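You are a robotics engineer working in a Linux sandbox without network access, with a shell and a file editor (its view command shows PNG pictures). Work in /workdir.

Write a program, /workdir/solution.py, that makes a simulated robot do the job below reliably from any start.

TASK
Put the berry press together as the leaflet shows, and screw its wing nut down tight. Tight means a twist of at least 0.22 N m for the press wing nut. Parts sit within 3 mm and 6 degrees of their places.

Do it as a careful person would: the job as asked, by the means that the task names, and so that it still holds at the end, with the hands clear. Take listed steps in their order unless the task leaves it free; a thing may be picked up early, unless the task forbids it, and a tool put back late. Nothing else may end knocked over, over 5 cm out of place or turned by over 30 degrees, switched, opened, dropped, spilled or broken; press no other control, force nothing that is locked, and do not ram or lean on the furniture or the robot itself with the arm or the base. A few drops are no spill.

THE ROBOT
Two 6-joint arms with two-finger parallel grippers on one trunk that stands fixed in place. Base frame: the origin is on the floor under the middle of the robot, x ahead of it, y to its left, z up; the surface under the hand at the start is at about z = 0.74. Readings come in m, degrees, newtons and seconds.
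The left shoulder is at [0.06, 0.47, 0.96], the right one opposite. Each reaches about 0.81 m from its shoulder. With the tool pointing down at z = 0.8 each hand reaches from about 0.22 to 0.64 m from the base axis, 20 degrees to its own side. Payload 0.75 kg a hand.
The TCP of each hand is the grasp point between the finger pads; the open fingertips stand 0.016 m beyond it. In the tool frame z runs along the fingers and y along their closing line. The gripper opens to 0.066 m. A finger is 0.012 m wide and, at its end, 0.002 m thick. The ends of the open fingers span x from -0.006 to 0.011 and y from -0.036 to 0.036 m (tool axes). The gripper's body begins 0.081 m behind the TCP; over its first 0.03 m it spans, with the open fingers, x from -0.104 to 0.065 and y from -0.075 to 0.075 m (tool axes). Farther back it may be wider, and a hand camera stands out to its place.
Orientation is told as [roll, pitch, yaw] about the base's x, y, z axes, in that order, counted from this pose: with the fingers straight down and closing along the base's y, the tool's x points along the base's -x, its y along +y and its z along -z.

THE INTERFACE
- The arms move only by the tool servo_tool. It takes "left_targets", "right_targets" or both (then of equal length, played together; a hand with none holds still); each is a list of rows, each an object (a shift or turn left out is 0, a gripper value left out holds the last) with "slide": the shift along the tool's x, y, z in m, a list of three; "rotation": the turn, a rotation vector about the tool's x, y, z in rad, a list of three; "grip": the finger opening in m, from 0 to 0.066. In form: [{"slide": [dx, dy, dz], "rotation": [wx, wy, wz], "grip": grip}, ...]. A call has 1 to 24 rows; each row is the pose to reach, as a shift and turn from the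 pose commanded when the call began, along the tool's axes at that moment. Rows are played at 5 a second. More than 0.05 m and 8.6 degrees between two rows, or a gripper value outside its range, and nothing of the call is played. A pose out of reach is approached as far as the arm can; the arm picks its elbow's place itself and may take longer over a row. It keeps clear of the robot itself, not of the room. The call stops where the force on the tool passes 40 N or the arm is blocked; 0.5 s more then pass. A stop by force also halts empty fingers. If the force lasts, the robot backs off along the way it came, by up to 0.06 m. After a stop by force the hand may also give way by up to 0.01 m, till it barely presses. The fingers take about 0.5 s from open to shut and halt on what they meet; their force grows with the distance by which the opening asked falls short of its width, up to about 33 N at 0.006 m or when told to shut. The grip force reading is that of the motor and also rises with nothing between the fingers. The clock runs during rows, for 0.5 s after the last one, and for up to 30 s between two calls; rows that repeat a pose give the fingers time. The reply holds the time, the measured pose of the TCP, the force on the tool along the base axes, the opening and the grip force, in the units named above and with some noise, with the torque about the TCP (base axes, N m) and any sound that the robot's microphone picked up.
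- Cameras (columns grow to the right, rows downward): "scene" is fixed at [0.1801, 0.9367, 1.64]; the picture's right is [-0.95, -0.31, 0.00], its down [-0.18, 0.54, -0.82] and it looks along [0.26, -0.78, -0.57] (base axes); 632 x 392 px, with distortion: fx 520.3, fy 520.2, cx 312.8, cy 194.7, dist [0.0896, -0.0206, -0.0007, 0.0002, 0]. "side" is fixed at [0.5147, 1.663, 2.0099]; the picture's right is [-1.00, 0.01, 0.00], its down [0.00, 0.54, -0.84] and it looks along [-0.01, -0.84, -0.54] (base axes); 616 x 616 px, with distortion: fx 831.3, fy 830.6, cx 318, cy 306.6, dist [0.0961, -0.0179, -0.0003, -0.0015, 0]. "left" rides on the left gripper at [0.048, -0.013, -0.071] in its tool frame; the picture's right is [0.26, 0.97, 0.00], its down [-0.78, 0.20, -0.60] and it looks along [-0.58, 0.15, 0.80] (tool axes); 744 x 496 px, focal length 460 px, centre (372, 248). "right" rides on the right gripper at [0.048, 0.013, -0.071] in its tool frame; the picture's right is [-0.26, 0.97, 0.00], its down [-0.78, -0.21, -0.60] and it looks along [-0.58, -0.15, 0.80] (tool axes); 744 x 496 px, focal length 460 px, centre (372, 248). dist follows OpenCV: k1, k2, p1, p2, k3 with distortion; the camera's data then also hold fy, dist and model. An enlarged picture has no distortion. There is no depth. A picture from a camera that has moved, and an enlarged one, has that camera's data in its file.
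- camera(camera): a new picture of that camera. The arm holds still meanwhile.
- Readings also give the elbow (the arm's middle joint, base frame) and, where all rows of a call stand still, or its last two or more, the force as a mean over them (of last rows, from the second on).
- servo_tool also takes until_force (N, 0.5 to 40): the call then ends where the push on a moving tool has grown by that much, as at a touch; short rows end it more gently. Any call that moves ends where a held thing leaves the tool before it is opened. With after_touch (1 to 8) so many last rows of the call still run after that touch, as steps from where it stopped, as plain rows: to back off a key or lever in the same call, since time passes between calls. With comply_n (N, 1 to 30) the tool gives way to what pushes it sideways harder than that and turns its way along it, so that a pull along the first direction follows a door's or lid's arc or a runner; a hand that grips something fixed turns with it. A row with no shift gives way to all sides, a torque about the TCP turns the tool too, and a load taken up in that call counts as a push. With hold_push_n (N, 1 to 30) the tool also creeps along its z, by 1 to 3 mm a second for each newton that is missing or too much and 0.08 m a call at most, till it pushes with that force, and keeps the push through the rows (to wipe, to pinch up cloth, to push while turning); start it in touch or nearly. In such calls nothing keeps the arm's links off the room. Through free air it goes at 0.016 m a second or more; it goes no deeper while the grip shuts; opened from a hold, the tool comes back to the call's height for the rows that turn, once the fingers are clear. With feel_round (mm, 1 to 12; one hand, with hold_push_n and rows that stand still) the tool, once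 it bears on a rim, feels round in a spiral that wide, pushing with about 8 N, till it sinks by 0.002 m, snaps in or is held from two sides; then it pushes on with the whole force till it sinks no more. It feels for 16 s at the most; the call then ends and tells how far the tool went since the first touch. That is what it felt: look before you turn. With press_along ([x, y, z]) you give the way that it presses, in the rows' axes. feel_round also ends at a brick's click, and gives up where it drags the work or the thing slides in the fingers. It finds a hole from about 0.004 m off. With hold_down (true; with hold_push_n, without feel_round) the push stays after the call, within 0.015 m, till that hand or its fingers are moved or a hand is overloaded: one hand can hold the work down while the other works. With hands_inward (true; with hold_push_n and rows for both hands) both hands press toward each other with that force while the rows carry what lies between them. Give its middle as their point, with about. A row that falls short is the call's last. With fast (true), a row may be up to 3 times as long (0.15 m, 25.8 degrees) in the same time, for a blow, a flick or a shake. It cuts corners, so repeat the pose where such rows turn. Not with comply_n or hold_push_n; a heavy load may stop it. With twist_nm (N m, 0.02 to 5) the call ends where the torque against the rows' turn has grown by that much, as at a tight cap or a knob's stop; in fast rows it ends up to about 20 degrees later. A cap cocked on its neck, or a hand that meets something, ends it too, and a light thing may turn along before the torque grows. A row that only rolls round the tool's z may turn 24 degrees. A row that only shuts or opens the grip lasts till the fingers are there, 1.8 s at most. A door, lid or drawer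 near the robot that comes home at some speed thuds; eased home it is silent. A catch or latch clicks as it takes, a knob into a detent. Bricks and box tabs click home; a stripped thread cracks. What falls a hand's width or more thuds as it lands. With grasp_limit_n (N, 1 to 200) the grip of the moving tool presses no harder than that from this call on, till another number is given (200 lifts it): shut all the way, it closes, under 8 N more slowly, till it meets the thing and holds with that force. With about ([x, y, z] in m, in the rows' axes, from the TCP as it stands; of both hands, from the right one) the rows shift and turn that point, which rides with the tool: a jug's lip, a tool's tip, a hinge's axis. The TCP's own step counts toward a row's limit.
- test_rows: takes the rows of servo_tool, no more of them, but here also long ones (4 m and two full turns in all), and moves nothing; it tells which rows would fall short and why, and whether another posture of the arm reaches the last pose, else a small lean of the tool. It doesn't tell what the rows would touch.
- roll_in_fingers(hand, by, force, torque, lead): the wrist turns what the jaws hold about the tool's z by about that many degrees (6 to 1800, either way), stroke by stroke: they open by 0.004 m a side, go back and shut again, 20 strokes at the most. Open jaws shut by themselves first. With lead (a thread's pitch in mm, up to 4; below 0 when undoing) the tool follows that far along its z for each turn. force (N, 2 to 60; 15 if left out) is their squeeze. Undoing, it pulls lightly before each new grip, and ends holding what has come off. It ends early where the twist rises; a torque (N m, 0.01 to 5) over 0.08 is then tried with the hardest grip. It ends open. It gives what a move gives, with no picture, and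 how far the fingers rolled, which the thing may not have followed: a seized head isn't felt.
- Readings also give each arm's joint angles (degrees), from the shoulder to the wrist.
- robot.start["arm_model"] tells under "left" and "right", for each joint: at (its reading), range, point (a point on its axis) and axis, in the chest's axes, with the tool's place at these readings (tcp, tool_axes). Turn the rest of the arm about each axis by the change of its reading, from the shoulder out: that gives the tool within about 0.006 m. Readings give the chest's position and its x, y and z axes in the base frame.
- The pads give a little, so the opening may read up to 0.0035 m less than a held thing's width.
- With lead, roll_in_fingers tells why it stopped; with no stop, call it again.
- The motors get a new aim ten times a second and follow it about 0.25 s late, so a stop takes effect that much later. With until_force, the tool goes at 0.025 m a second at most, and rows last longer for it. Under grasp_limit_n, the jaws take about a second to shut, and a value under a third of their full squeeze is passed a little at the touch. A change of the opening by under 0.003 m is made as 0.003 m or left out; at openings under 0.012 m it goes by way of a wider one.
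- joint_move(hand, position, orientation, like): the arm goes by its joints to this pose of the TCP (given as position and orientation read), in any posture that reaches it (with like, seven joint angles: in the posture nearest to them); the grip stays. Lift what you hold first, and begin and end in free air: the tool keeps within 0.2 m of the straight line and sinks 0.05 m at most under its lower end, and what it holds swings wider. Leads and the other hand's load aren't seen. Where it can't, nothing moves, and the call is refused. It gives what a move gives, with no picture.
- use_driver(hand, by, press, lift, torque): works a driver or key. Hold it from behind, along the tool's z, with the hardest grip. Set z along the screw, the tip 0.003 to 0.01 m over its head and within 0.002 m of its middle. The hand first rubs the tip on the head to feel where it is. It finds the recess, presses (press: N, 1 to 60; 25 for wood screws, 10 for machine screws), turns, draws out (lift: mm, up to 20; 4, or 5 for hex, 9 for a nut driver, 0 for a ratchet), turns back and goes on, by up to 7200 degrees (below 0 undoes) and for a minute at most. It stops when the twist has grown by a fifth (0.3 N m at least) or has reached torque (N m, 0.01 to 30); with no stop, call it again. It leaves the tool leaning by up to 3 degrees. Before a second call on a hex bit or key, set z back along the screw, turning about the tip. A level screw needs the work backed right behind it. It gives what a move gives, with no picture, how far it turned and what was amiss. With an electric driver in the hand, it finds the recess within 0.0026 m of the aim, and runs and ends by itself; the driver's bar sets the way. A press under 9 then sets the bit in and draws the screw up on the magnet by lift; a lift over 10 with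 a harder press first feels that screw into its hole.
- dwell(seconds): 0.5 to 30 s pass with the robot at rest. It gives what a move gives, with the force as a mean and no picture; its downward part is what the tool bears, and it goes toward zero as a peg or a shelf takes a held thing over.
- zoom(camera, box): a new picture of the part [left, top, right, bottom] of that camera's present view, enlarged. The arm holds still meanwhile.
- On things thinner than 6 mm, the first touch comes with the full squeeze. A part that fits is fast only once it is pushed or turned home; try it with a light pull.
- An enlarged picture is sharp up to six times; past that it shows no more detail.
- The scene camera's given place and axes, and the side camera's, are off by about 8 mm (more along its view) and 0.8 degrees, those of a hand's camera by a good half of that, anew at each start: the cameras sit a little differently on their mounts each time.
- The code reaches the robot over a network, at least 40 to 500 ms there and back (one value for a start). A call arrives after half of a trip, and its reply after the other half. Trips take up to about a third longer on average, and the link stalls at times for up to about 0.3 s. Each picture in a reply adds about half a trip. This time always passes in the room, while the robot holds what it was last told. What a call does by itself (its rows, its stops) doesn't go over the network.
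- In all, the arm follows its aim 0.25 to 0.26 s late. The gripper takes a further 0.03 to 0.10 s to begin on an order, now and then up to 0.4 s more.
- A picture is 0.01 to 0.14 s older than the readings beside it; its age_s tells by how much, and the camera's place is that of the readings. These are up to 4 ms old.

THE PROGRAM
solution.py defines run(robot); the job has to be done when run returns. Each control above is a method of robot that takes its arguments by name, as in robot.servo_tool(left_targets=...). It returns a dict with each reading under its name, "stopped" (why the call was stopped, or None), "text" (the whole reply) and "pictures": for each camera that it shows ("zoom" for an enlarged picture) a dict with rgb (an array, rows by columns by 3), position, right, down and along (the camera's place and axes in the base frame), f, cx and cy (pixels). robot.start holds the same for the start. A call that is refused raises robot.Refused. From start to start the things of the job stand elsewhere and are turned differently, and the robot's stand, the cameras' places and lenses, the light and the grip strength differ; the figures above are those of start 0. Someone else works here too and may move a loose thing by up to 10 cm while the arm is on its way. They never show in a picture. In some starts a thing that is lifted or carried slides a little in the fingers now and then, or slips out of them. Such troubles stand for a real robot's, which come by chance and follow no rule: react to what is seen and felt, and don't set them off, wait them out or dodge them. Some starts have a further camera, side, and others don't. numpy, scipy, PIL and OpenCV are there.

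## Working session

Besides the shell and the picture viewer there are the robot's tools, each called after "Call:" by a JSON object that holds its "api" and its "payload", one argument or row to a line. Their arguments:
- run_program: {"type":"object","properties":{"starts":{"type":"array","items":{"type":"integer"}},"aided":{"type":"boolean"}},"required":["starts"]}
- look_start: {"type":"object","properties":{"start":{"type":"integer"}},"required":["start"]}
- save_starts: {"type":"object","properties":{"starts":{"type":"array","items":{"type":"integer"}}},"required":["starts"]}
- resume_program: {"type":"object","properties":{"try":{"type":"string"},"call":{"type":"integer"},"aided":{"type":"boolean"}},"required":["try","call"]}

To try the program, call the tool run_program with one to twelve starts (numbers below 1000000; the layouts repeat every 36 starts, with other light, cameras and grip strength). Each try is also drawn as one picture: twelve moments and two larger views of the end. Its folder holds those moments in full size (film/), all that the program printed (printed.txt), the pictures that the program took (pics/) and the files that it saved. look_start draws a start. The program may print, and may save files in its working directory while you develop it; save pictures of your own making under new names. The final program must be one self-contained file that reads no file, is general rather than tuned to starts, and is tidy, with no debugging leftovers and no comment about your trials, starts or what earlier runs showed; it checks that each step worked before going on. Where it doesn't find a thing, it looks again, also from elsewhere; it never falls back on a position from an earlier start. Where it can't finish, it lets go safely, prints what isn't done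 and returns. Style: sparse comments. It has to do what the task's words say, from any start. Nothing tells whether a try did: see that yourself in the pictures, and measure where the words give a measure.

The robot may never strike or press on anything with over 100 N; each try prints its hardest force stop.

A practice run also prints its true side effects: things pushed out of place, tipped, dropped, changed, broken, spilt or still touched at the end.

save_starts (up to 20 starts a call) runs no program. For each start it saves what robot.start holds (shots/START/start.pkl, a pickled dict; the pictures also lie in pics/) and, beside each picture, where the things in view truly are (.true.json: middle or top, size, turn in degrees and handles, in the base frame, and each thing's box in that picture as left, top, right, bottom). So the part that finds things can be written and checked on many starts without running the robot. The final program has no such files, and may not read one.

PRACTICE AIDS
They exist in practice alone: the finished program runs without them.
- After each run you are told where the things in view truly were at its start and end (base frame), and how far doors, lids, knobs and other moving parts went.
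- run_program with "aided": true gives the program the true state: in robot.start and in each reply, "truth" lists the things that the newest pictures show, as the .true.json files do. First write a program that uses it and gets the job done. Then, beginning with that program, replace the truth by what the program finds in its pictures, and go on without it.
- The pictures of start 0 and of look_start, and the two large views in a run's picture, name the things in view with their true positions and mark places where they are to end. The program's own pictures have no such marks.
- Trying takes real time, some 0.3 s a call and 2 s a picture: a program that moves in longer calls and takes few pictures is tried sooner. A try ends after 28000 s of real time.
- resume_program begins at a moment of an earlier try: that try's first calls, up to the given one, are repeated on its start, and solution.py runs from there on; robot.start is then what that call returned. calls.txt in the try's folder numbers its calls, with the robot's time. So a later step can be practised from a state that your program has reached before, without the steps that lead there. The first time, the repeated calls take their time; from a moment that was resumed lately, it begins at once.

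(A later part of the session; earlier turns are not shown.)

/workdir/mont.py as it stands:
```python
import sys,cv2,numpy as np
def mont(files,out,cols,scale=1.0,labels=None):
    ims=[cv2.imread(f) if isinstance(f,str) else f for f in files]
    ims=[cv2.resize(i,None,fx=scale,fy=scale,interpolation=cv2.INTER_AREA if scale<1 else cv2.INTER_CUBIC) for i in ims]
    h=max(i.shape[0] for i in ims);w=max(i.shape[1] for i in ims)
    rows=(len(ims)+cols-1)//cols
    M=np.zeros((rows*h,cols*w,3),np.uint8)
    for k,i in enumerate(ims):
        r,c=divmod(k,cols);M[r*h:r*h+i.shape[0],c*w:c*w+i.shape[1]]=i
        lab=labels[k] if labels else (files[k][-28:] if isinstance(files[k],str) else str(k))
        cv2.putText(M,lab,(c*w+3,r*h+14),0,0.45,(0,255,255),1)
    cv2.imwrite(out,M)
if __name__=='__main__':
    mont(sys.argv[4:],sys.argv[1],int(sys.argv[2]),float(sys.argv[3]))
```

```bash
cd /workdir; ls; wc -l src/*; cat build.py dev.py
```

```text
build.py
dev.py
mont.py
pics
runs
shots
solution.py
src
start0
tab.py
tmp
  317 src/a_core.py
  136 src/b_fit.py
  116 src/c_shapes.py
  180 src/d_arm.py
  144 src/e_hand.py
  105 src/f_space.py
  998 total
import sys,glob
# python3 build.py [extra files...]  -> solution.py
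parts=sorted(glob.glob('/workdir/src/[a-y]_*.py'))+(sys.argv[1:] or ['/workdir/src/z_run.py'])
open('/workdir/solution.py','w').write(''.join(open(p).read() for p in parts))
import glob,pickle,os,time,json
from mont import mont
for _f in sorted(glob.glob('/workdir/src/[a-y]_*.py')): exec(compile(open(_f).read(),_f,'exec'))
np.set_printoptions(precision=4,suppress=True,linewidth=170)
def draw(view,scale=1.0,crop=None,col=None):
    im=cv2.resize(view.rgb[...,::-1],None,fx=scale,fy=scale,interpolation=cv2.INTER_CUBIC)
    cols=[(0,255,0),(255,255,0),(255,0,255),(0,255,255),(255,128,0)]
    for k,b in enumerate(view.bodies):
        uv=view.edges(b)[2]
        for u in (uv+.5)*scale-.5: cv2.circle(im,(int(u[0]*16),int(u[1]*16)),int(10*max(1,scale*.6)),cols[k%5],-1,cv2.LINE_AA,4)
    if crop: im=im[int(crop[1]*scale):int(crop[3]*scale),int(crop[0]*scale):int(crop[2]*scale)]
    return im
def shape_fit(make,par,names,views,free,iters=6,widths=(2.5,1.5,1,.8),sig=2.0,verbose=True):
    """make(par)->dict key->Shape ; bodies carry .key ; par in mm"""
    def setp(p):
        S=make(p)
        for v in views:
            for b in v.bodies+v.screens:
                if hasattr(b,'key'): b.shape=S[b.key]
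        return S
    p0=dict(par); fit=Fit(views,free)
    for it in range(iters):
        S=setp(par); J,w,E=fit.sample(int(2*widths[0])+2)
        base=[(v,b,sl,v.edges(b)) for v,b,sl in fit.groups]
        K=np.zeros((len(J),len(names)))
        for j,n in enumerate(names):
            for h in (1e-3,-1e-3):
                q=dict(par); q[n]+=h; S2=make(q)
                if all(len(S2[k].edges)==len(S[k].edges) for k in S): break
            setp(q)
            for v,b,sl,e in base:
                K[sl,j]=((v.edges(b,e[0])[2]-e[2])*e[3]).sum(1)/h
        setp(par)
        A=np.c_[J,K]; n=J.shape[1]; info=np.zeros((A.shape[1],)*2); info[:n,:n]=fit.info; info[n:,n:]=np.eye(len(names))/sig**2
        off=np.r_[fit.offset(),[par[k]-p0[k] for k in names]]
        where,clear=Fit.peaks(E); d=np.zeros(A.shape[1])
        for width in np.repeat(widths if it<iters-2 else widths[-2:],3):
            miss=where-(A@d)[:,None]; like=clear*np.exp(-.5*(miss/width)**2); tot=like.sum(1); k=w*tot/(tot+.12)
            H=(A.T*k)@A+info; pull=(like*miss).sum(1)/(tot+1e-9)
            d+=np.linalg.solve(H,A.T@(k*pull)-info@(d+off))
        fit.move(d[:n])
        for j,k_ in enumerate(names): par[k_]+=d[n+j]
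    setp(par); sd=np.sqrt(np.diag(np.linalg.inv(H)))[n:]
    if verbose: print(' '.join(f'{k}={par[k]:.2f}({s:.2f})' for k,s in zip(names,sd)), 'rms',np.sqrt((k*pull**2).sum()/k.sum()).round(2),'inl',(k.sum()/w.sum()).round(2))
    return fit
```

```bash
cd /workdir; cat src/a_core.py src/b_fit.py
```

```text
import cv2
import numpy as np
from scipy.ndimage import uniform_filter1d
from scipy.sparse.csgraph import dijkstra
from scipy.spatial.transform import Rotation

MM = 0.001
DEG = np.pi / 180
EX, EY, EZ = np.eye(3)


# ---------------------------------------------------------------- rigid poses

def unit(v):
    v = np.asarray(v, float)
    return v / (np.linalg.norm(v, axis=-1, keepdims=True) + 1e-12)


def rot(v):
    return Rotation.from_rotvec(v).as_matrix()


def rotvec(R):
    return Rotation.from_matrix(R).as_rotvec()


def pose(p=(0, 0, 0), R=None):
    T = np.eye(4)
    T[:3, 3] = p
    if R is not None:
        T[:3, :3] = R
    return T


def upright(p, yaw=0.0):
    return pose(p, rot(EZ * yaw))


def inv(T):
    return pose(-T[:3, :3].T @ T[:3, 3], T[:3, :3].T)


def apply(T, P):
    return np.asarray(P, float) @ T[:3, :3].T + T[:3, 3]


def step(d):
    return pose(d[:3], rot(d[3:]))


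def gap(A, B):
    """The shift and turn from pose A to pose B, in A's axes."""
    D = inv(A) @ B
    return np.r_[D[:3, 3], rotvec(D[:3, :3])]


def shifted(T, d):
    return pose(T[:3, 3] + d, T[:3, :3])


def yaw_of(T):
    return np.arctan2(T[1, 0] - T[0, 1], T[0, 0] + T[1, 1])


def tilt_of(T):
    return np.arccos(np.clip(T[2, 2], -1, 1))


def wrap(a, period=2 * np.pi):
    return (a + period / 2) % period - period / 2


def heading(a):
    return np.array([np.cos(a), np.sin(a), 0.0])


def spread(mm, deg):
    """A pose covariance from standard deviations in mm and degrees."""
    return np.diag(np.r_[np.ones(3) * mm * MM, np.ones(3) * deg * DEG] ** 2 + 1e-14)


class Frame:
    """A pose relative to a parent frame."""

    def __init__(self, T, parent=None):
        self.T, self.parent = np.array(T, float), parent

    @property
    def world(self):
        return self.T if self.parent is None else self.parent.world @ self.T

    def within(self, other):
        return self is other or (self.parent is not None and self.parent.within(other))


# ---------------------------------------------------------------- shapes

class Shape:
    """Edge samples to look for, and the solids that hide what lies behind them."""

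    def __init__(self, pitch=2 * MM):
        self.pitch = pitch
        self.edges = np.zeros((0, 14))  # point, tangent, two face normals, rounding, weight
        self.hulls = np.zeros((0, 6, 4))
        self.tubes = []
        self.cells = []
        self.low, self.high = np.full(3, np.inf), np.full(3, -np.inf)

    def bound(self, points):
        self.low = np.minimum(self.low, np.min(points, 0))
        self.high = np.maximum(self.high, np.max(points, 0))

    def add(self, P, D, A=(0, 0, 0), B=(0, 0, 0), rounding=0.0, weight=1.0):
        n = len(P)
        cols = [np.broadcast_to(c, (n, 3)) for c in (P, D, A, B)]
        self.edges = np.r_[self.edges, np.c_[(*cols, np.full(n, rounding), np.full(n, weight))]]

    def line(self, a, b, A=(0, 0, 0), B=(0, 0, 0), rounding=0.0, weight=1.0, n=None):
        a, b = np.asarray(a, float), np.asarray(b, float)
        n = n or max(2, int(np.linalg.norm(b - a) / self.pitch + 0.37))
        t = (np.arange(n) + 0.8) / (n + 0.6)
        self.add(a + t[:, None] * (b - a), unit(b - a), A, B, rounding, weight)

    def circle(self, r, z, at=(0, 0), weight=1.0, n=None):
        n = n or max(16, int(2 * np.pi * r / self.pitch + 0.37))
        a = np.arange(n) * 2 * np.pi / n
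        c, s, o = np.cos(a), np.sin(a), np.zeros(n)
        self.add(np.c_[at[0] + r * c, at[1] + r * s, o + z], np.c_[-s, c, o], weight=weight)

    def barrel(self, r, a, b, weight=1.0):
        for side in (r, -r):
            self.line(a, b, rounding=side, weight=weight)

    def tube(self, inner, outer, low, high):
        self.tubes.append((inner, outer, low, high))
        self.bound([(-outer, -outer, low), (outer, outer, high)])

    def wedge(self, corners):
        """A convex solid with eight corners, ordered like those of a 2 x 2 x 2 array."""
        q = np.array(corners, float)
        i, j, k = np.array([(0, 1, 2), (4, 5, 6), (0, 2, 6), (1, 3, 7), (0, 1, 4), (2, 3, 6)]).T
        normals = unit(np.cross(q[j] - q[i], q[k] - q[i]))
        normals *= np.sign((normals * (q[i] - q.mean(0))).sum(1, keepdims=True))
        self.hulls = np.r_[self.hulls, np.c_[normals, (normals @ q.T).max(1)][None]]
        self.cells.append(q.reshape(2, 2, 2, 3))
        self.bound(q)

    def block(self, T, size, rounding=0.0):
        half = np.asarray(size) / 2 - rounding * 0.5
        self.wedge(apply(T, [half * (x, y, z) for x in (-1, 1) for y in (-1, 1) for z in (-1, 1)]))

    def box(self, T, size, rounding=0.0, bottom=1.0, weight=1.0):
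        self.block(T, size, rounding)
        half, R = np.asarray(size) / 2 - rounding, T[:3, :3]
        for k in range(3):
            i, j = (k + 1) % 3, (k + 2) % 3
            for si in (-1, 1):
                for sj in (-1, 1):
                    mid = T[:3, 3] + si * half[i] * R[:, i] + sj * half[j] * R[:, j]
                    low = (i == 2 and si < 0) or (j == 2 and sj < 0)
                    w = weight * (bottom if low else 1.0)
                    if w:
                        self.line(mid - half[k] * R[:, k], mid + half[k] * R[:, k],
                                  si * R[:, i], sj * R[:, j], rounding, w)

    def outline(self, eye):
        """The edge points, tangents and weights as seen from eye (in the shape's frame)."""
        P, D, A, B = (self.edges[:, i:i + 3] for i in (0, 3, 6, 9))
        r, view = self.edges[:, 12:13], eye - P
        view = view - D * (view * D).sum(1, keepdims=True)
        sine = np.minimum(np.abs(r) / (np.linalg.norm(view, axis=1, keepdims=True) + 1e-9), 0.9)
        side = unit(np.cross(D, view))
        corner = unit(A + B)
        flip = np.where((side * corner).sum(1, keepdims=True) < 0, -1, 1) * np.sign(r)
        graze = side * flip * np.sqrt(1 - sine ** 2) + unit(view) * sine
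        crease = ((A * view).sum(1) * (B * view).sum(1) > 0)[:, None]
        return P + np.abs(r) * np.where(crease, corner, graze), D, self.edges[:, 13]

    def hides(self, eye, P, grow=-0.12 * MM):
        """Which sight lines from eye to P (in the shape's frame) pass through the shape."""
        ray = P - eye
        end = 1 - 0.25 * MM / np.linalg.norm(ray, axis=1)
        hit = np.zeros(len(P), bool)
        if len(self.hulls):
            n, d = self.hulls[..., :3].reshape(-1, 3), self.hulls[..., 3].ravel() + grow
            den = (ray @ n.T).astype(np.float32) + np.float32(1e-12)
            t = ((d - n @ eye).astype(np.float32) / den).reshape(len(P), -1, 6)
            front = (den < 0).reshape(t.shape)
            enter = np.maximum(np.where(front, t, -9).max(2), 0.02)
            hit |= (enter < np.minimum(np.where(front, 9, t).min(2), end[:, None])).any(1)
        a, b = (ray[:, :2] ** 2).sum(1) + 1e-14, ray[:, :2] @ eye[:2]

        def chord(r):
            disc = b * b - a * (eye[:2] @ eye[:2] - r * r)
            root = np.sqrt(np.maximum(disc, 0))
            return (-b - root) / a, (-b + root) / a

        for inner, outer, low, high in self.tubes:
            ta, tb = ((z - eye[2]) / (ray[:, 2] + 1e-12) for z in (low - grow, high + grow))
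            t0, t1 = chord(outer + grow)
            t0 = np.maximum(np.maximum(t0, np.minimum(ta, tb)), 0.02)
            t1 = np.minimum(np.minimum(t1, np.maximum(ta, tb)), end)
            u0, u1 = chord(max(inner - grow, 0) if inner else 0)
            hit |= (t0 < t1) & ((t0 < u0) | (t1 > u1))
        return hit

    def distance(self, P):
        """A lower bound on the signed distance of each point from the shape."""
        d = np.full(len(P), np.inf)
        if len(self.hulls):
            planes = self.hulls.reshape(-1, 4).astype(np.float32)
            beyond = planes[:, :3] @ P.T.astype(np.float32) - planes[:, 3:]
            d = beyond.reshape(-1, 6, len(P)).max(1).min(0)
        for inner, outer, low, high in self.tubes:
            dr = np.maximum(inner - r, r - outer) if inner else r - outer
            dz = np.maximum(low - P[:, 2], P[:, 2] - high)
            outside = np.hypot(np.maximum(dr, 0), np.maximum(dz, 0))
            d = np.minimum(d, outside + np.minimum(np.maximum(dr, dz), 0))
        return d

    def skin(self, spacing):
        """Points spread over the shape's surface."""
        out = []
        for cell in self.cells:
            shares = []
            for axis in range(3):
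                length = np.linalg.norm(np.diff(cell, axis=axis), axis=-1).max()
                t = np.linspace(0, 1, int(length / spacing) + 2)
                shares.append(np.c_[1 - t, t])
            grid = np.einsum('ai,bj,ck,ijkx->abcx', *shares, cell)
            face = np.ones(grid.shape[:3], bool)
            face[1:-1, 1:-1, 1:-1] = False
            out.append(grid[face])
        for _, r, low, high in self.tubes:
            a = np.linspace(0, 2 * np.pi, int(2 * np.pi * r / spacing) + 3)[1:]
            for z in np.linspace(low, high, int((high - low) / spacing) + 2):
                out.append(np.c_[r * np.cos(a), r * np.sin(a), np.full(len(a), z)])
        return np.concatenate(out)


class Body:
    def __init__(self, shape, frame):
        self.shape, self.frame = shape, frame


# ---------------------------------------------------------------- pictures

class View:
    """A picture, its camera's frame, the bodies to fit in it, and others that only hide."""

    def __init__(self, picture, frame=None, bodies=(), screens=()):
        rgb = picture['rgb']
        self.f, self.centre = picture['f'], np.array([picture['cx'], picture['cy']]) - 0.5
        if 'dist' in picture:
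            K = np.array([[self.f, 0, self.centre[0]], [0, self.f, self.centre[1]], [0, 0, 1]])
            given = K.copy()
            given[1, 1] = picture.get('fy', self.f)
            rgb = cv2.undistort(rgb, given, np.asarray(picture['dist'], float), None, K)
        self.rgb = rgb
        self.size = np.array(rgb.shape[1::-1])
        self.image = cv2.GaussianBlur(rgb.astype(np.float32), (0, 0), 0.6)
        axes = np.c_[picture['right'], picture['down'], picture['along']]
        self.given = pose(picture['position'], Rotation.from_matrix(axes).as_matrix())
        self.frame = frame or Frame(self.given)
        self.bodies, self.screens = list(bodies), list(screens)

    def project(self, X):
        C = apply(inv(self.frame.world), X)
        depth = np.maximum(C[..., 2], 1e-3)
        return self.centre + self.f * C[..., :2] / depth[..., None], depth

    def inside(self, uv, margin=4):
        return ((uv > margin) & (uv < self.size - 1 - margin)).all(-1)

    def hidden(self, X, own=None):
        eye, out = self.frame.world[:3, 3], np.zeros(len(X), bool)
        for body in self.bodies + self.screens:
            back, shape = inv(body.frame.world), body.shape
            o, P = apply(back, eye), apply(back, X)
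            ends = [(corner - o) / (P - o + 1e-12) for corner in (shape.low - MM, shape.high + MM)]
            near = np.maximum(np.minimum(*ends).max(1), 0) < np.minimum(np.maximum(*ends).min(1), 1)
            todo = np.flatnonzero(near & ~out)
            if len(todo):
                grow = -0.12 * MM if body is own else 0.8 * MM if body in self.screens else 0.0
                out[todo] = shape.hides(o, P[todo], grow)
        return out

    def edges(self, body, keep=None):
        """Visible edge samples: their indices, places, pixels, normals, weights and gains."""
        W, cam = body.frame.world, self.frame.world
        P, D, w = body.shape.outline(apply(inv(W), cam[:3, 3]))
        X, D = apply(W, P), D @ W[:3, :3].T
        uv, depth = self.project(X)
        along = (self.project(X + D * 1e-4)[0] - uv) * (body.shape.pitch / 1e-4)
        length = np.linalg.norm(along, axis=1)
        if keep is None:
            keep = np.flatnonzero(self.inside(uv) & (depth > 0.02) & (length > 0.5))
            keep = keep[~self.hidden(X[keep], body)]
        X, uv, depth, along = X[keep], uv[keep], depth[keep], unit(along[keep])
        normal = np.c_[-along[:, 1], along[:, 0]]
        gain = np.c_[normal * self.f, -(normal * (uv - self.centre)).sum(1)] / depth[:, None]
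        return keep, X, uv, normal, w[keep] * np.minimum(length[keep] / 4, 1), gain @ cam[:3, :3].T

    def profiles(self, uv, normal, reach):
        """Edge strength across each sample, at whole pixel offsets from -reach to reach."""
        s = np.arange(-reach - 1, reach + 2, dtype=np.float32)
        total = 0
        for t in (-2, -1, 0, 1, 2):
            x = uv[:, :1] + normal[:, :1] * s + normal[:, 1:] * t
            y = uv[:, 1:] + normal[:, 1:] * s - normal[:, :1] * t
            total = total + cv2.remap(self.image, x.astype(np.float32), y.astype(np.float32),
                                      cv2.INTER_LINEAR, borderMode=cv2.BORDER_REPLICATE)
        level = uniform_filter1d(total, 11, axis=1, mode='nearest')[:, 1:-1] + 5 * 40
        slope = (total[:, 2:] - total[:, :-2]) / (2 * level)
        grey = slope.mean(2)
        return np.sqrt(grey ** 2 + 1.5 * ((slope - grey[..., None]) ** 2).sum(2))


# ---------------------------------------------------------------- fitting shapes to pictures

class Fit:
    """Moves free frames, each with a prior covariance, till the bodies' edges meet the pictures'."""

    def __init__(self, views, free):
        self.views, self.frames = views, list(free)
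        self.prior = [f.T.copy() for f in self.frames]
        self.info = np.zeros((6 * len(free),) * 2)
        for i, f in enumerate(self.frames):
            self.info[6 * i:6 * i + 6, 6 * i:6 * i + 6] = np.linalg.inv(free[f])
        self.cov = np.linalg.inv(self.info)
        self.support = {}

    def offset(self):
        return np.concatenate([gap(T, f.T) for T, f in zip(self.prior, self.frames)])

    def move(self, d):
        for i, f in enumerate(self.frames):
            f.T = f.T @ step(d[6 * i:6 * i + 6])

    def sample(self, reach):
        rows, self.groups, n = [], [], 0
        for view in self.views:
            for body in view.bodies:
                _, X, uv, normal, w, gain = view.edges(body)
                if len(X) < 4:
                    continue
                J = np.zeros((len(X), len(self.info)))
                for i, f in enumerate(self.frames):
                    sign = int(body.frame.within(f)) - int(view.frame.within(f))
                    if sign:
                        R, o = f.world[:3, :3], f.world[:3, 3]
                        J[:, 6 * i:6 * i + 6] = sign * np.c_[gain @ R, np.cross(X - o, gain) @ R]
                rows.append((J, w, view.profiles(uv, normal, reach)))
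                self.groups.append((view, body, slice(n, n + len(X))))
                n += len(X)
        return [np.concatenate(c) for c in zip(*rows)] if rows else None

    @staticmethod
    def peaks(E):
        """Where each profile has a crest, to a fraction of a pixel, and how clear it is."""
        left, mid, right = E[:, :-2], E[:, 1:-1], E[:, 2:]
        crest = (mid >= left) & (mid > right)
        where = np.arange(1, E.shape[1] - 1) - E.shape[1] // 2
        where = where + np.clip(0.5 * (left - right) / (left - 2 * mid + right - 1e-9), -0.5, 0.5)
        floor = max(0.012, 1.6 * np.percentile(E, 30))
        return where, np.where(crest, np.clip((mid - floor) / (mid + 1.5 * floor), 0, 1), 0)

    def search(self, reach, tries=400, rounds=7, seed=0):
        """A randomised search within reach pixels for the pose that explains the most edges."""
        got = self.sample(reach + 1)
        if got is None:
            return
        J, w, E = got
        pick = np.random.default_rng(seed).permutation(len(J))[:900]
        J, w = J[pick], w[pick] * min(1, 500 / w[pick].sum())
        clear = self.peaks(E[pick])[1].astype(np.float32)
        rng, off = np.random.default_rng(seed), self.offset()
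        rows = np.arange(len(J)) * (2 * reach + 3) + reach + 1

        def smoothed(width):
            k = np.arange(-int(3 * width) - 1, int(3 * width) + 2)
            out = np.zeros_like(clear)
            wide = np.pad(clear, ((0, 0), (-k[0], k[-1])))
            for i, g in enumerate(np.exp(-0.5 * (k / width) ** 2)):
                np.maximum(out, wide[:, i:i + clear.shape[1]] * np.float32(g), out=out)
            mean = out.mean(1, keepdims=True)
            return np.pad((out - mean) * w[:, None], ((0, 0), (1, 1))).ravel()

        def score(D, table):
            at = np.clip(np.rint(D @ J.T), -reach - 1, reach + 1).astype(np.int32) + rows
            return table[at].sum(1) - 1.0 * (((D + off) @ self.info) * (D + off)).sum(1)

        M = J.T @ J / len(J)

        def draw(n, pixels):
            L = np.linalg.cholesky(np.linalg.inv(self.info + M / pixels ** 2))
            return rng.standard_normal((n, len(off))) @ L.T

        width = max(reach / 7, 1.2)
        D = np.r_[np.zeros((1, len(off))), draw(3 * tries, reach / 3), draw(tries, reach / 6)]
        for _ in range(rounds):
            best = D[np.argsort(-score(D, smoothed(width)))[:tries // 12]]
            D = np.r_[best, np.repeat(best, 12, 0) + draw(12 * len(best), 0.55 * width)]
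            width = max(0.75 * width, 1.0)
        self.move(D[np.argmax(score(D, smoothed(1.0)))])

    def polish(self, widths=(2.5, 1.6, 1.1, 0.8)):
        got = self.sample(int(2 * widths[0]) + 2)
        if got is None:
            return
        J, w, E = got
        where, clear = self.peaks(E)
        d, off = np.zeros(len(self.info)), self.offset()
        for width in np.repeat(widths, 3):
            miss = where - (J @ d)[:, None]
            like = clear * np.exp(-0.5 * (miss / width) ** 2)
            total = like.sum(1)
            k = w * total / (total + 0.12)
            for _, _, part in self.groups:
                k[part] /= np.sqrt(1 + k[part].sum() / 150)
            H = (J.T * k) @ J + self.info
            pull = (like * miss).sum(1) / (total + 1e-9)
            d += np.linalg.solve(H, J.T @ (k * pull) - self.info @ (d + off))
        self.move(d)
        self.cov = np.linalg.inv(H)
        met = (clear * (np.abs(where - (J @ d)[:, None]) < 1.0)).max(1) > 0.1
        self.support = {(view, body): (float(w[part] @ met[part] / w[part].sum()), w[part].sum())
                        for view, body, part in self.groups}

    def doubt(self):
        """How many pixels the edges may lie from where they are expected."""
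        got = self.sample(1)
        return 0 if got is None else 3 * np.percentile(np.sqrt((got[0] @ self.cov * got[0]).sum(1)), 85)

    def run(self, reach=None, seed=0):
        reach = min(self.doubt(), 90) if reach is None else reach
        while reach > 5:
            self.search(int(reach), seed=seed)
            reach /= 3.5
        self.polish()
        self.polish((1.2, 0.8))
        return self

    def share(self, body=None, view=None):
        """The share of the expected edges that was found, and their amount."""
        got = [v for (a, b), v in self.support.items() if body in (None, b) and view in (None, a)]
        amount = sum(n for _, n in got)
        return (sum(s * n for s, n in got) / amount if amount else 0.0), amount

    def covariance(self, frame):
        i = 6 * self.frames.index(frame)
        return self.cov[i:i + 6, i:i + 6]
```

```bash
cd /workdir; cat src/c_shapes.py src/d_arm.py
```

```text
# ---------------------------------------------------------------- the things (sizes in mm)

SOCKET_RADIUS, FLOOR, SOCKET_TOP, ROD_TOP = 56 * MM, 40 * MM, 54.2 * MM, 205 * MM
STAVE = np.array([30, 10, 110]) * MM
RACK_FLOOR, RACK_TOP = 8 * MM, 20 * MM
RACK_SLOTS = [(i * 48 * MM, j * 64 * MM) for j in (1, 0, -1) for i in (-1, 0, 1)]
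LUG_RADIUS, LUG_TOP, HOOP_LEDGE = 59.8 * MM, 36.5 * MM, 15.8 * MM
FINGERTIP = np.array([3.3, 0, 18]) * MM


def mm(*values):
    return np.array(values, float) * MM


def base_shape():
    s = Shape(2.5 * MM)
    s.box(pose(mm(0, 0, 5.4)), mm(199.8, 210.1, 10.8), 1.5 * MM, bottom=0.3)
    for x in (-87.1, 87.1):
        for y in (-92, 92):
            s.circle(4 * MM, 13.6 * MM, mm(x, y))
    for r, z, w in ((84.7, 53.1, 1), (80.7, 53.1, 1), (84.7, 41.2, 1), (80.7, 40, 0.3), (3.9, 205, 1)):
        s.circle(r * MM, z * MM, weight=w)
    s.tube(*mm(80.7, 84.7, 41.2, 53.1))
    s.tube(*mm(0, 82.7, 37, 40))
    s.tube(*mm(0, 5.85, 40, 203))
    s.barrel(5.85 * MM, mm(0, 0, 40), mm(0, 0, 203))
    s.block(pose(mm(-96, 0, 43.5)), mm(24, 9, 9))
    for k in range(9):
        T = upright((0, 0, 0), np.pi + k * 40 * DEG)
        for r, half, z, w in ((45.9, 16.7, 54.2, 1), (66.1, 18.3, 54.2, 1), (45.9, 16.7, 40, 0.4),
                              (50.5, 15.5, 52.6, 0.7), (61.4, 15.5, 52.6, 0.7)):
            s.line(apply(T, mm(r, -half, z)), apply(T, mm(r, half, z)), weight=w)
        for y in (-1, 1):
            s.line(apply(T, mm(50.5, y * 15.5, 52.6)), apply(T, mm(61.4, y * 15.5, 52.6)), weight=0.7)
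            s.line(apply(T, mm(52.5, y * 18.3, 54.2)), apply(T, mm(66.1, y * 18.3, 54.2)), weight=0.7)
            s.block(T @ pose(mm(56, y * 16.9, 46.3)), mm(11, 2.8, 12.6))
        s.block(T @ pose(mm(48.2, 0, 46.3)), mm(4.6, 33.4, 12.6))
        s.block(T @ pose(mm(63.7, 0, 46.3)), mm(4.7, 36.6, 12.6))
    return s


def rack_shape():
    s = Shape(2.5 * MM)
    s.box(pose(mm(0, 0, 3.9)), mm(132.1, 190.3, 7.7), 1.5 * MM, bottom=0.4)
    for x, y in RACK_SLOTS:
        s.box(pose([x, y, 14 * MM]), mm(21.8, 36.7, 12), bottom=0.3, weight=0.7)
    return s


def stave_shape():
    s = Shape(1.5 * MM)
    s.box(pose([0, 0, STAVE[2] / 2]), mm(30.1, 9.9, 110), 0.8 * MM)
    return s


def turned_shape(steps, bore, mouth=None):
    s, low = Shape(1.5 * MM), 0.0
    for r, z in np.array(steps) * MM:
        s.circle(r, z)
        s.circle(r, low, weight=0.6)
        s.barrel(r, [0, 0, low], [0, 0, z])
        s.tube((mouth or bore) * MM, r, low, z)
        low = z
    s.circle(bore * MM, low - ((mouth or bore) - bore) * MM)
    if mouth:
        s.circle(mouth * MM, low, weight=0.5)
    return s


def hoop_shape():
    s = Shape(2 * MM)
    for r, z, w in ((68.3, 0, 1), (68.3, 18.8, 1), (51.8, 18.8, 1), (51.8, 15.8, 0.6), (65.2, 0, 0.4)):
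        s.circle(r * MM, z * MM, weight=w)
    s.barrel(68.3 * MM, mm(0, 0, 0), mm(0, 0, 18.8))
    s.tube(*mm(65.2, 68.3, 0, 18.8))
    s.tube(*mm(51.8, 68.3, 15.8, 18.8))
    for x in (-LUG_RADIUS, LUG_RADIUS):
        s.box(pose([x, 0, 27.6 * MM]), mm(5.9, 23.9, 17.6), 1.5 * MM, bottom=0, weight=1.5)
    return s


def finger_shape(side):
    """One finger, in the tool's axes, with the jaws shut."""
    def at(x, z, outer=0):
        f = (18.05 - z) / 53.05
        return mm(x, side * (0.37 + 4.36 * f + outer * (1.6 + 18 * f)), z)

    s = Shape(1 * MM)
    s.line(at(8.41, 18.05), at(-1.72, 18.05))
    s.line(at(8.41, 18.05, 1), at(19.19, -35, 1))
    s.line(at(-1.72, 18.05), at(-19.12, -35))
    for a, b in (((8.41, 18.05), (19.19, -35)), ((2.41, -0.34), (9.66, -35)), ((2.41, -0.34), (-9.13, -35))):
        s.line(at(*a), at(*b), weight=0.5)
    s.wedge([at(x, z, o) for o in (0, 1)
              for x, z in ((8.41, 18.05), (-1.72, 18.05), (19.8, -38), (-20.1, -38))])
    for (w0, z0), (w1, z1) in (((20.5, -37), (29.5, -45)), ((29.5, -45), (30.5, -58)), ((30, -58), (18, -80))):
        s.wedge([mm(x, side * y, z) for y in (4.8, 28) for x, z in ((w0, z0), (-w0, z0), (w1, z1), (-w1, z1))])
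    return s


def palm_shape():
    s = Shape()
    for side in (-1, 1):
        s.wedge([mm(x * half, side * y, z) for y, half in ((0, 35), (76, 22)) for x in (-1, 1) for z in (-80, -104)])
    s.block(pose(mm(0, 0, -165)), mm(72, 72, 130))
    s.block(pose(mm(-55, 0, -125)), mm(44, 36, 36))
    s.wedge([mm(x, y, z) for y in (-24, 24) for x, z in ((-105, -80), (-66, -99), (-124, -117), (-85, -137))])
    return s


def link_shape(length):
    s = Shape()
    s.block(pose([0, 0, length / 2]), [0.09, 0.08, length + 0.06])
    return s


# ---------------------------------------------------------------- arm geometry

DOWN = np.diag([-1.0, 1.0, -1.0])


def leaning(towards, tilt):
    """The tool's axes when it points down, leaning by tilt towards a compass angle."""
    return rot(EZ * towards) @ rot(-EY * tilt) @ DOWN


def about(axis, angles):
    """Rotation matrices about the y (1) or z (2) axis."""
    i, j = (2, 0) if axis == 1 else (0, 1)
    R = np.zeros(np.shape(angles) + (3, 3))
    R[..., axis, axis] = 1
    R[..., i, i] = R[..., j, j] = np.cos(angles)
    R[..., j, i] = np.sin(angles)
    R[..., i, j] = -R[..., j, i]
    return R


def between(A, B, n):
    """n poses on the straight way from A (left out) to B."""
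    d = gap(A, B)
    return np.array([A @ step(d * (i + 1) / n) for i in range(n)])


def read_pose(reply, hand):
    R = Rotation.from_euler('xyz', reply[hand + '_orientation'], degrees=True).as_matrix()
    return pose(reply[hand + '_position'], R @ DOWN)


class Chain:
    """One arm's kinematics. Joints: swing, shoulder, elbow, forearm roll, wrist, tool roll."""

    def __init__(self, model, chest):
        self.use = [i for i, axis in enumerate(model['axis']) if np.any(axis)]
        self.shoulder, elbow, wrist = (np.array(model['point'])[self.use] + chest)[[1, 2, 4]]
        tool = pose(model['tcp'] + chest, np.array(model['tool_axes']).T)
        ends = [self.shoulder, elbow, wrist, tool[:3, 3]]
        self.upper, self.fore, self.hand = np.linalg.norm(np.diff(ends, axis=0), axis=1)
        q = self.inverse(tool)
        self.signs = np.sign((self.axes(q)[1] * np.array(model['axis'])[self.use]).sum(1))
        self.zero = q - self.signs * np.radians(model['at'])[self.use]
        self.limits = np.sort(self.zero + self.signs * np.radians(model['range'])[self.use].T, axis=0)
        self.limits[0, 2] = 14 * DEG  # short of the stretched elbow
        self.limits[0, 4] = 10 * DEG  # short of the straight wrist

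    def links(self, q):
        """The poses of upper arm, forearm and tool."""
        swing = about(2, q[..., 0])
        R = [swing @ about(1, q[..., 1]), swing @ about(1, q[..., 1] + q[..., 2])]
        R.append(R[1] @ about(2, q[..., 3]) @ about(1, q[..., 4]) @ about(2, q[..., 5]))
        elbow = self.shoulder + self.upper * R[0][..., 2]
        tcp = elbow + self.fore * R[1][..., 2] + self.hand * R[2][..., 2]
        T = np.zeros((3,) + q.shape[:-1] + (4, 4))
        T[..., 3, 3] = 1
        for i, p in enumerate((self.shoulder, elbow, tcp)):
            T[i, ..., :3, :3], T[i, ..., :3, 3] = R[i], p
        return T

    def forward(self, q):
        return self.links(q)[2]

    def axes(self, q):
        upper, fore, tool = self.links(q)
        wrist = tool[:3, 3] - self.hand * tool[:3, 2]
        points = [self.shoulder, self.shoulder, fore[:3, 3], wrist, wrist, wrist]
        pitch = fore[:3, :3] @ about(2, q[3])[:, 1]
        return np.array(points), np.array([EZ, upper[:3, 1], upper[:3, 1], fore[:3, 2], pitch, tool[:3, 2]])

    def jacobian(self, q):
        """The TCP's shift and turn per joint, in the base's axes."""
        points, axes = self.axes(q)
        return np.r_[np.cross(axes, self.forward(q)[:3, 3] - points).T, axes.T]

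    def inverse(self, T):
        """The joints for a pose; beyond reach, the elbow's angle comes out below zero."""
        w = T[..., :3, 3] - self.hand * T[..., :3, 2] - self.shoulder
        cosine = ((w * w).sum(-1) - self.upper ** 2 - self.fore ** 2) / (2 * self.upper * self.fore)
        bend = np.arccos(np.clip(cosine, -1, 1))
        swing = np.arctan2(w[..., 1], w[..., 0])
        lift = (np.arctan2(np.hypot(w[..., 0], w[..., 1]), w[..., 2])
                - np.arctan2(self.fore * np.sin(bend), self.upper + self.fore * np.cos(bend)))
        W = np.swapaxes(about(2, swing) @ about(1, lift + bend), -1, -2) @ T[..., :3, :3]
        return np.stack([swing, lift, np.where(cosine > 1, 1 - cosine, bend),
                         np.arctan2(W[..., 1, 2], W[..., 0, 2]), np.arccos(np.clip(W[..., 2, 2], -1, 1)),
                         np.arctan2(W[..., 2, 1], -W[..., 2, 0])], -1)

    def room(self, q):
        """How far the joints are from their nearest limit."""
        return np.minimum(q - self.limits[0], self.limits[1] - q).min(-1)


class ArmError:
    """A Kalman filter for how far the tool truly lies from where the motors read it.

    State: joint offsets, their slopes, a tool offset, a shift, and a local remainder.
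    """

    LOCAL = np.r_[np.full(3, 0.7 * MM), np.full(3, 0.15 * DEG)]

    def __init__(self, chain):
        self.chain, self.x = chain, np.zeros(27)
        self.middle = np.array([0, 45, 60, 0, 50, 0]) * DEG
        self.P = np.diag(np.r_[np.array([1, 1.2, 1.2, 1.5, 2.5, 2]) * DEG, np.full(6, 0.006),
                               np.full(3, 2 * MM), np.full(3, 0.5 * DEG), np.full(3, 10 * MM),
                               self.LOCAL] ** 2)
        self.last = None

    def joints(self, q):
        return q + self.x[:6] + self.x[6:12] * (q - self.middle)

    def tool_offset(self):
        return step(self.x[12:18] + self.x[21:])

    def true(self, q):
        T = self.chain.forward(self.joints(q)) @ self.tool_offset()
        T[..., :3, 3] += self.x[18:21]
        return T

    def solve(self, T):
        """The joint readings at which the tool truly stands at T."""
        T = np.array(T)
        T[..., :3, 3] -= self.x[18:21]
        q = self.chain.inverse(T @ inv(self.tool_offset()))
        return (q - self.x[:6] + self.x[6:12] * self.middle) / (1 + self.x[6:12])

    def gain(self, q):
        Rt = self.true(q)[:3, :3].T
        J = np.kron(np.eye(2), Rt) @ self.chain.jacobian(self.joints(q))
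        return np.c_[J, J * (q - self.middle), np.eye(6), np.r_[Rt, np.zeros((3, 3))], np.eye(6)]

    def travel(self, q):
        if self.last is not None:
            keep = np.exp(-np.linalg.norm((q - self.last) * [1, 1, 1, 0.5, 0.5, 0.5]) / 0.8)
            scale = np.r_[np.ones(21), np.full(6, keep)]
            self.x, self.P = self.x * scale, self.P * np.outer(scale, scale)
            self.P[21:, 21:] += np.diag(self.LOCAL ** 2) * (1 - keep ** 2)
        self.last = q

    def covariance(self, q):
        H = self.gain(q)
        return H @ self.P @ H.T + spread(0.25, 0.06)

    def learn(self, q, T, cov):
        """Takes in a fitted tool pose, whose fit began from covariance(q)."""
        S = self.covariance(q)
        K = self.P @ self.gain(q).T @ np.linalg.inv(S)
        self.x = self.x + K @ gap(self.true(q), T)
        self.P = self.P - K @ (S - cov) @ K.T


class Friction:
    """Learns how each joint trails its aim: a sag, plus a dead band against the way it moves."""

    def __init__(self, chain):
        self.chain = chain
        self.x = np.array([[0, 0, 0.3], [0, 2.2, 0.7], [0, 1.7, 0.6], [0, 0, 0.3], [0, 0, 0.3], [0, 0, 0.4]]) * DEG
        self.P = np.tile(np.diag(np.array([0.1, 0.4, 0.15]) * DEG) ** 2, (6, 1, 1))

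    def terms(self, q, way):
        upper, fore, hand = np.sin(q[1]), np.sin(q[1] + q[2]), np.sin(q[1] + q[2] + q[4] * np.cos(q[3]))
        lever = np.array([0, 0.3 * upper + 0.25 * fore + 0.07 * hand, 0.3 * fore + 0.1 * hand, 0, 0, 0])
        return np.c_[np.ones(6), lever, -way * np.ones(6)]

    def lag(self, q, way):
        return (self.terms(q, way) * self.x).sum(1)

    def learn(self, q, way, lag, travelled):
        drift = np.diag(np.array([0.12, 0.1, 0.06]) * DEG) ** 2 * min(travelled + 0.08, 1)
        for j, h in enumerate(self.terms(q, way)):
            self.P[j] += drift
            if way[j]:
                k = self.P[j] @ h / (h @ self.P[j] @ h + (0.07 * DEG) ** 2)
                self.x[j] += k * np.clip(lag[j] - h @ self.x[j], -0.6 * DEG, 0.6 * DEG)
                self.P[j] -= np.outer(k, h @ self.P[j])
        self.x[:, 2] = np.clip(self.x[:, 2], 0.1 * DEG, 1.5 * DEG)
```

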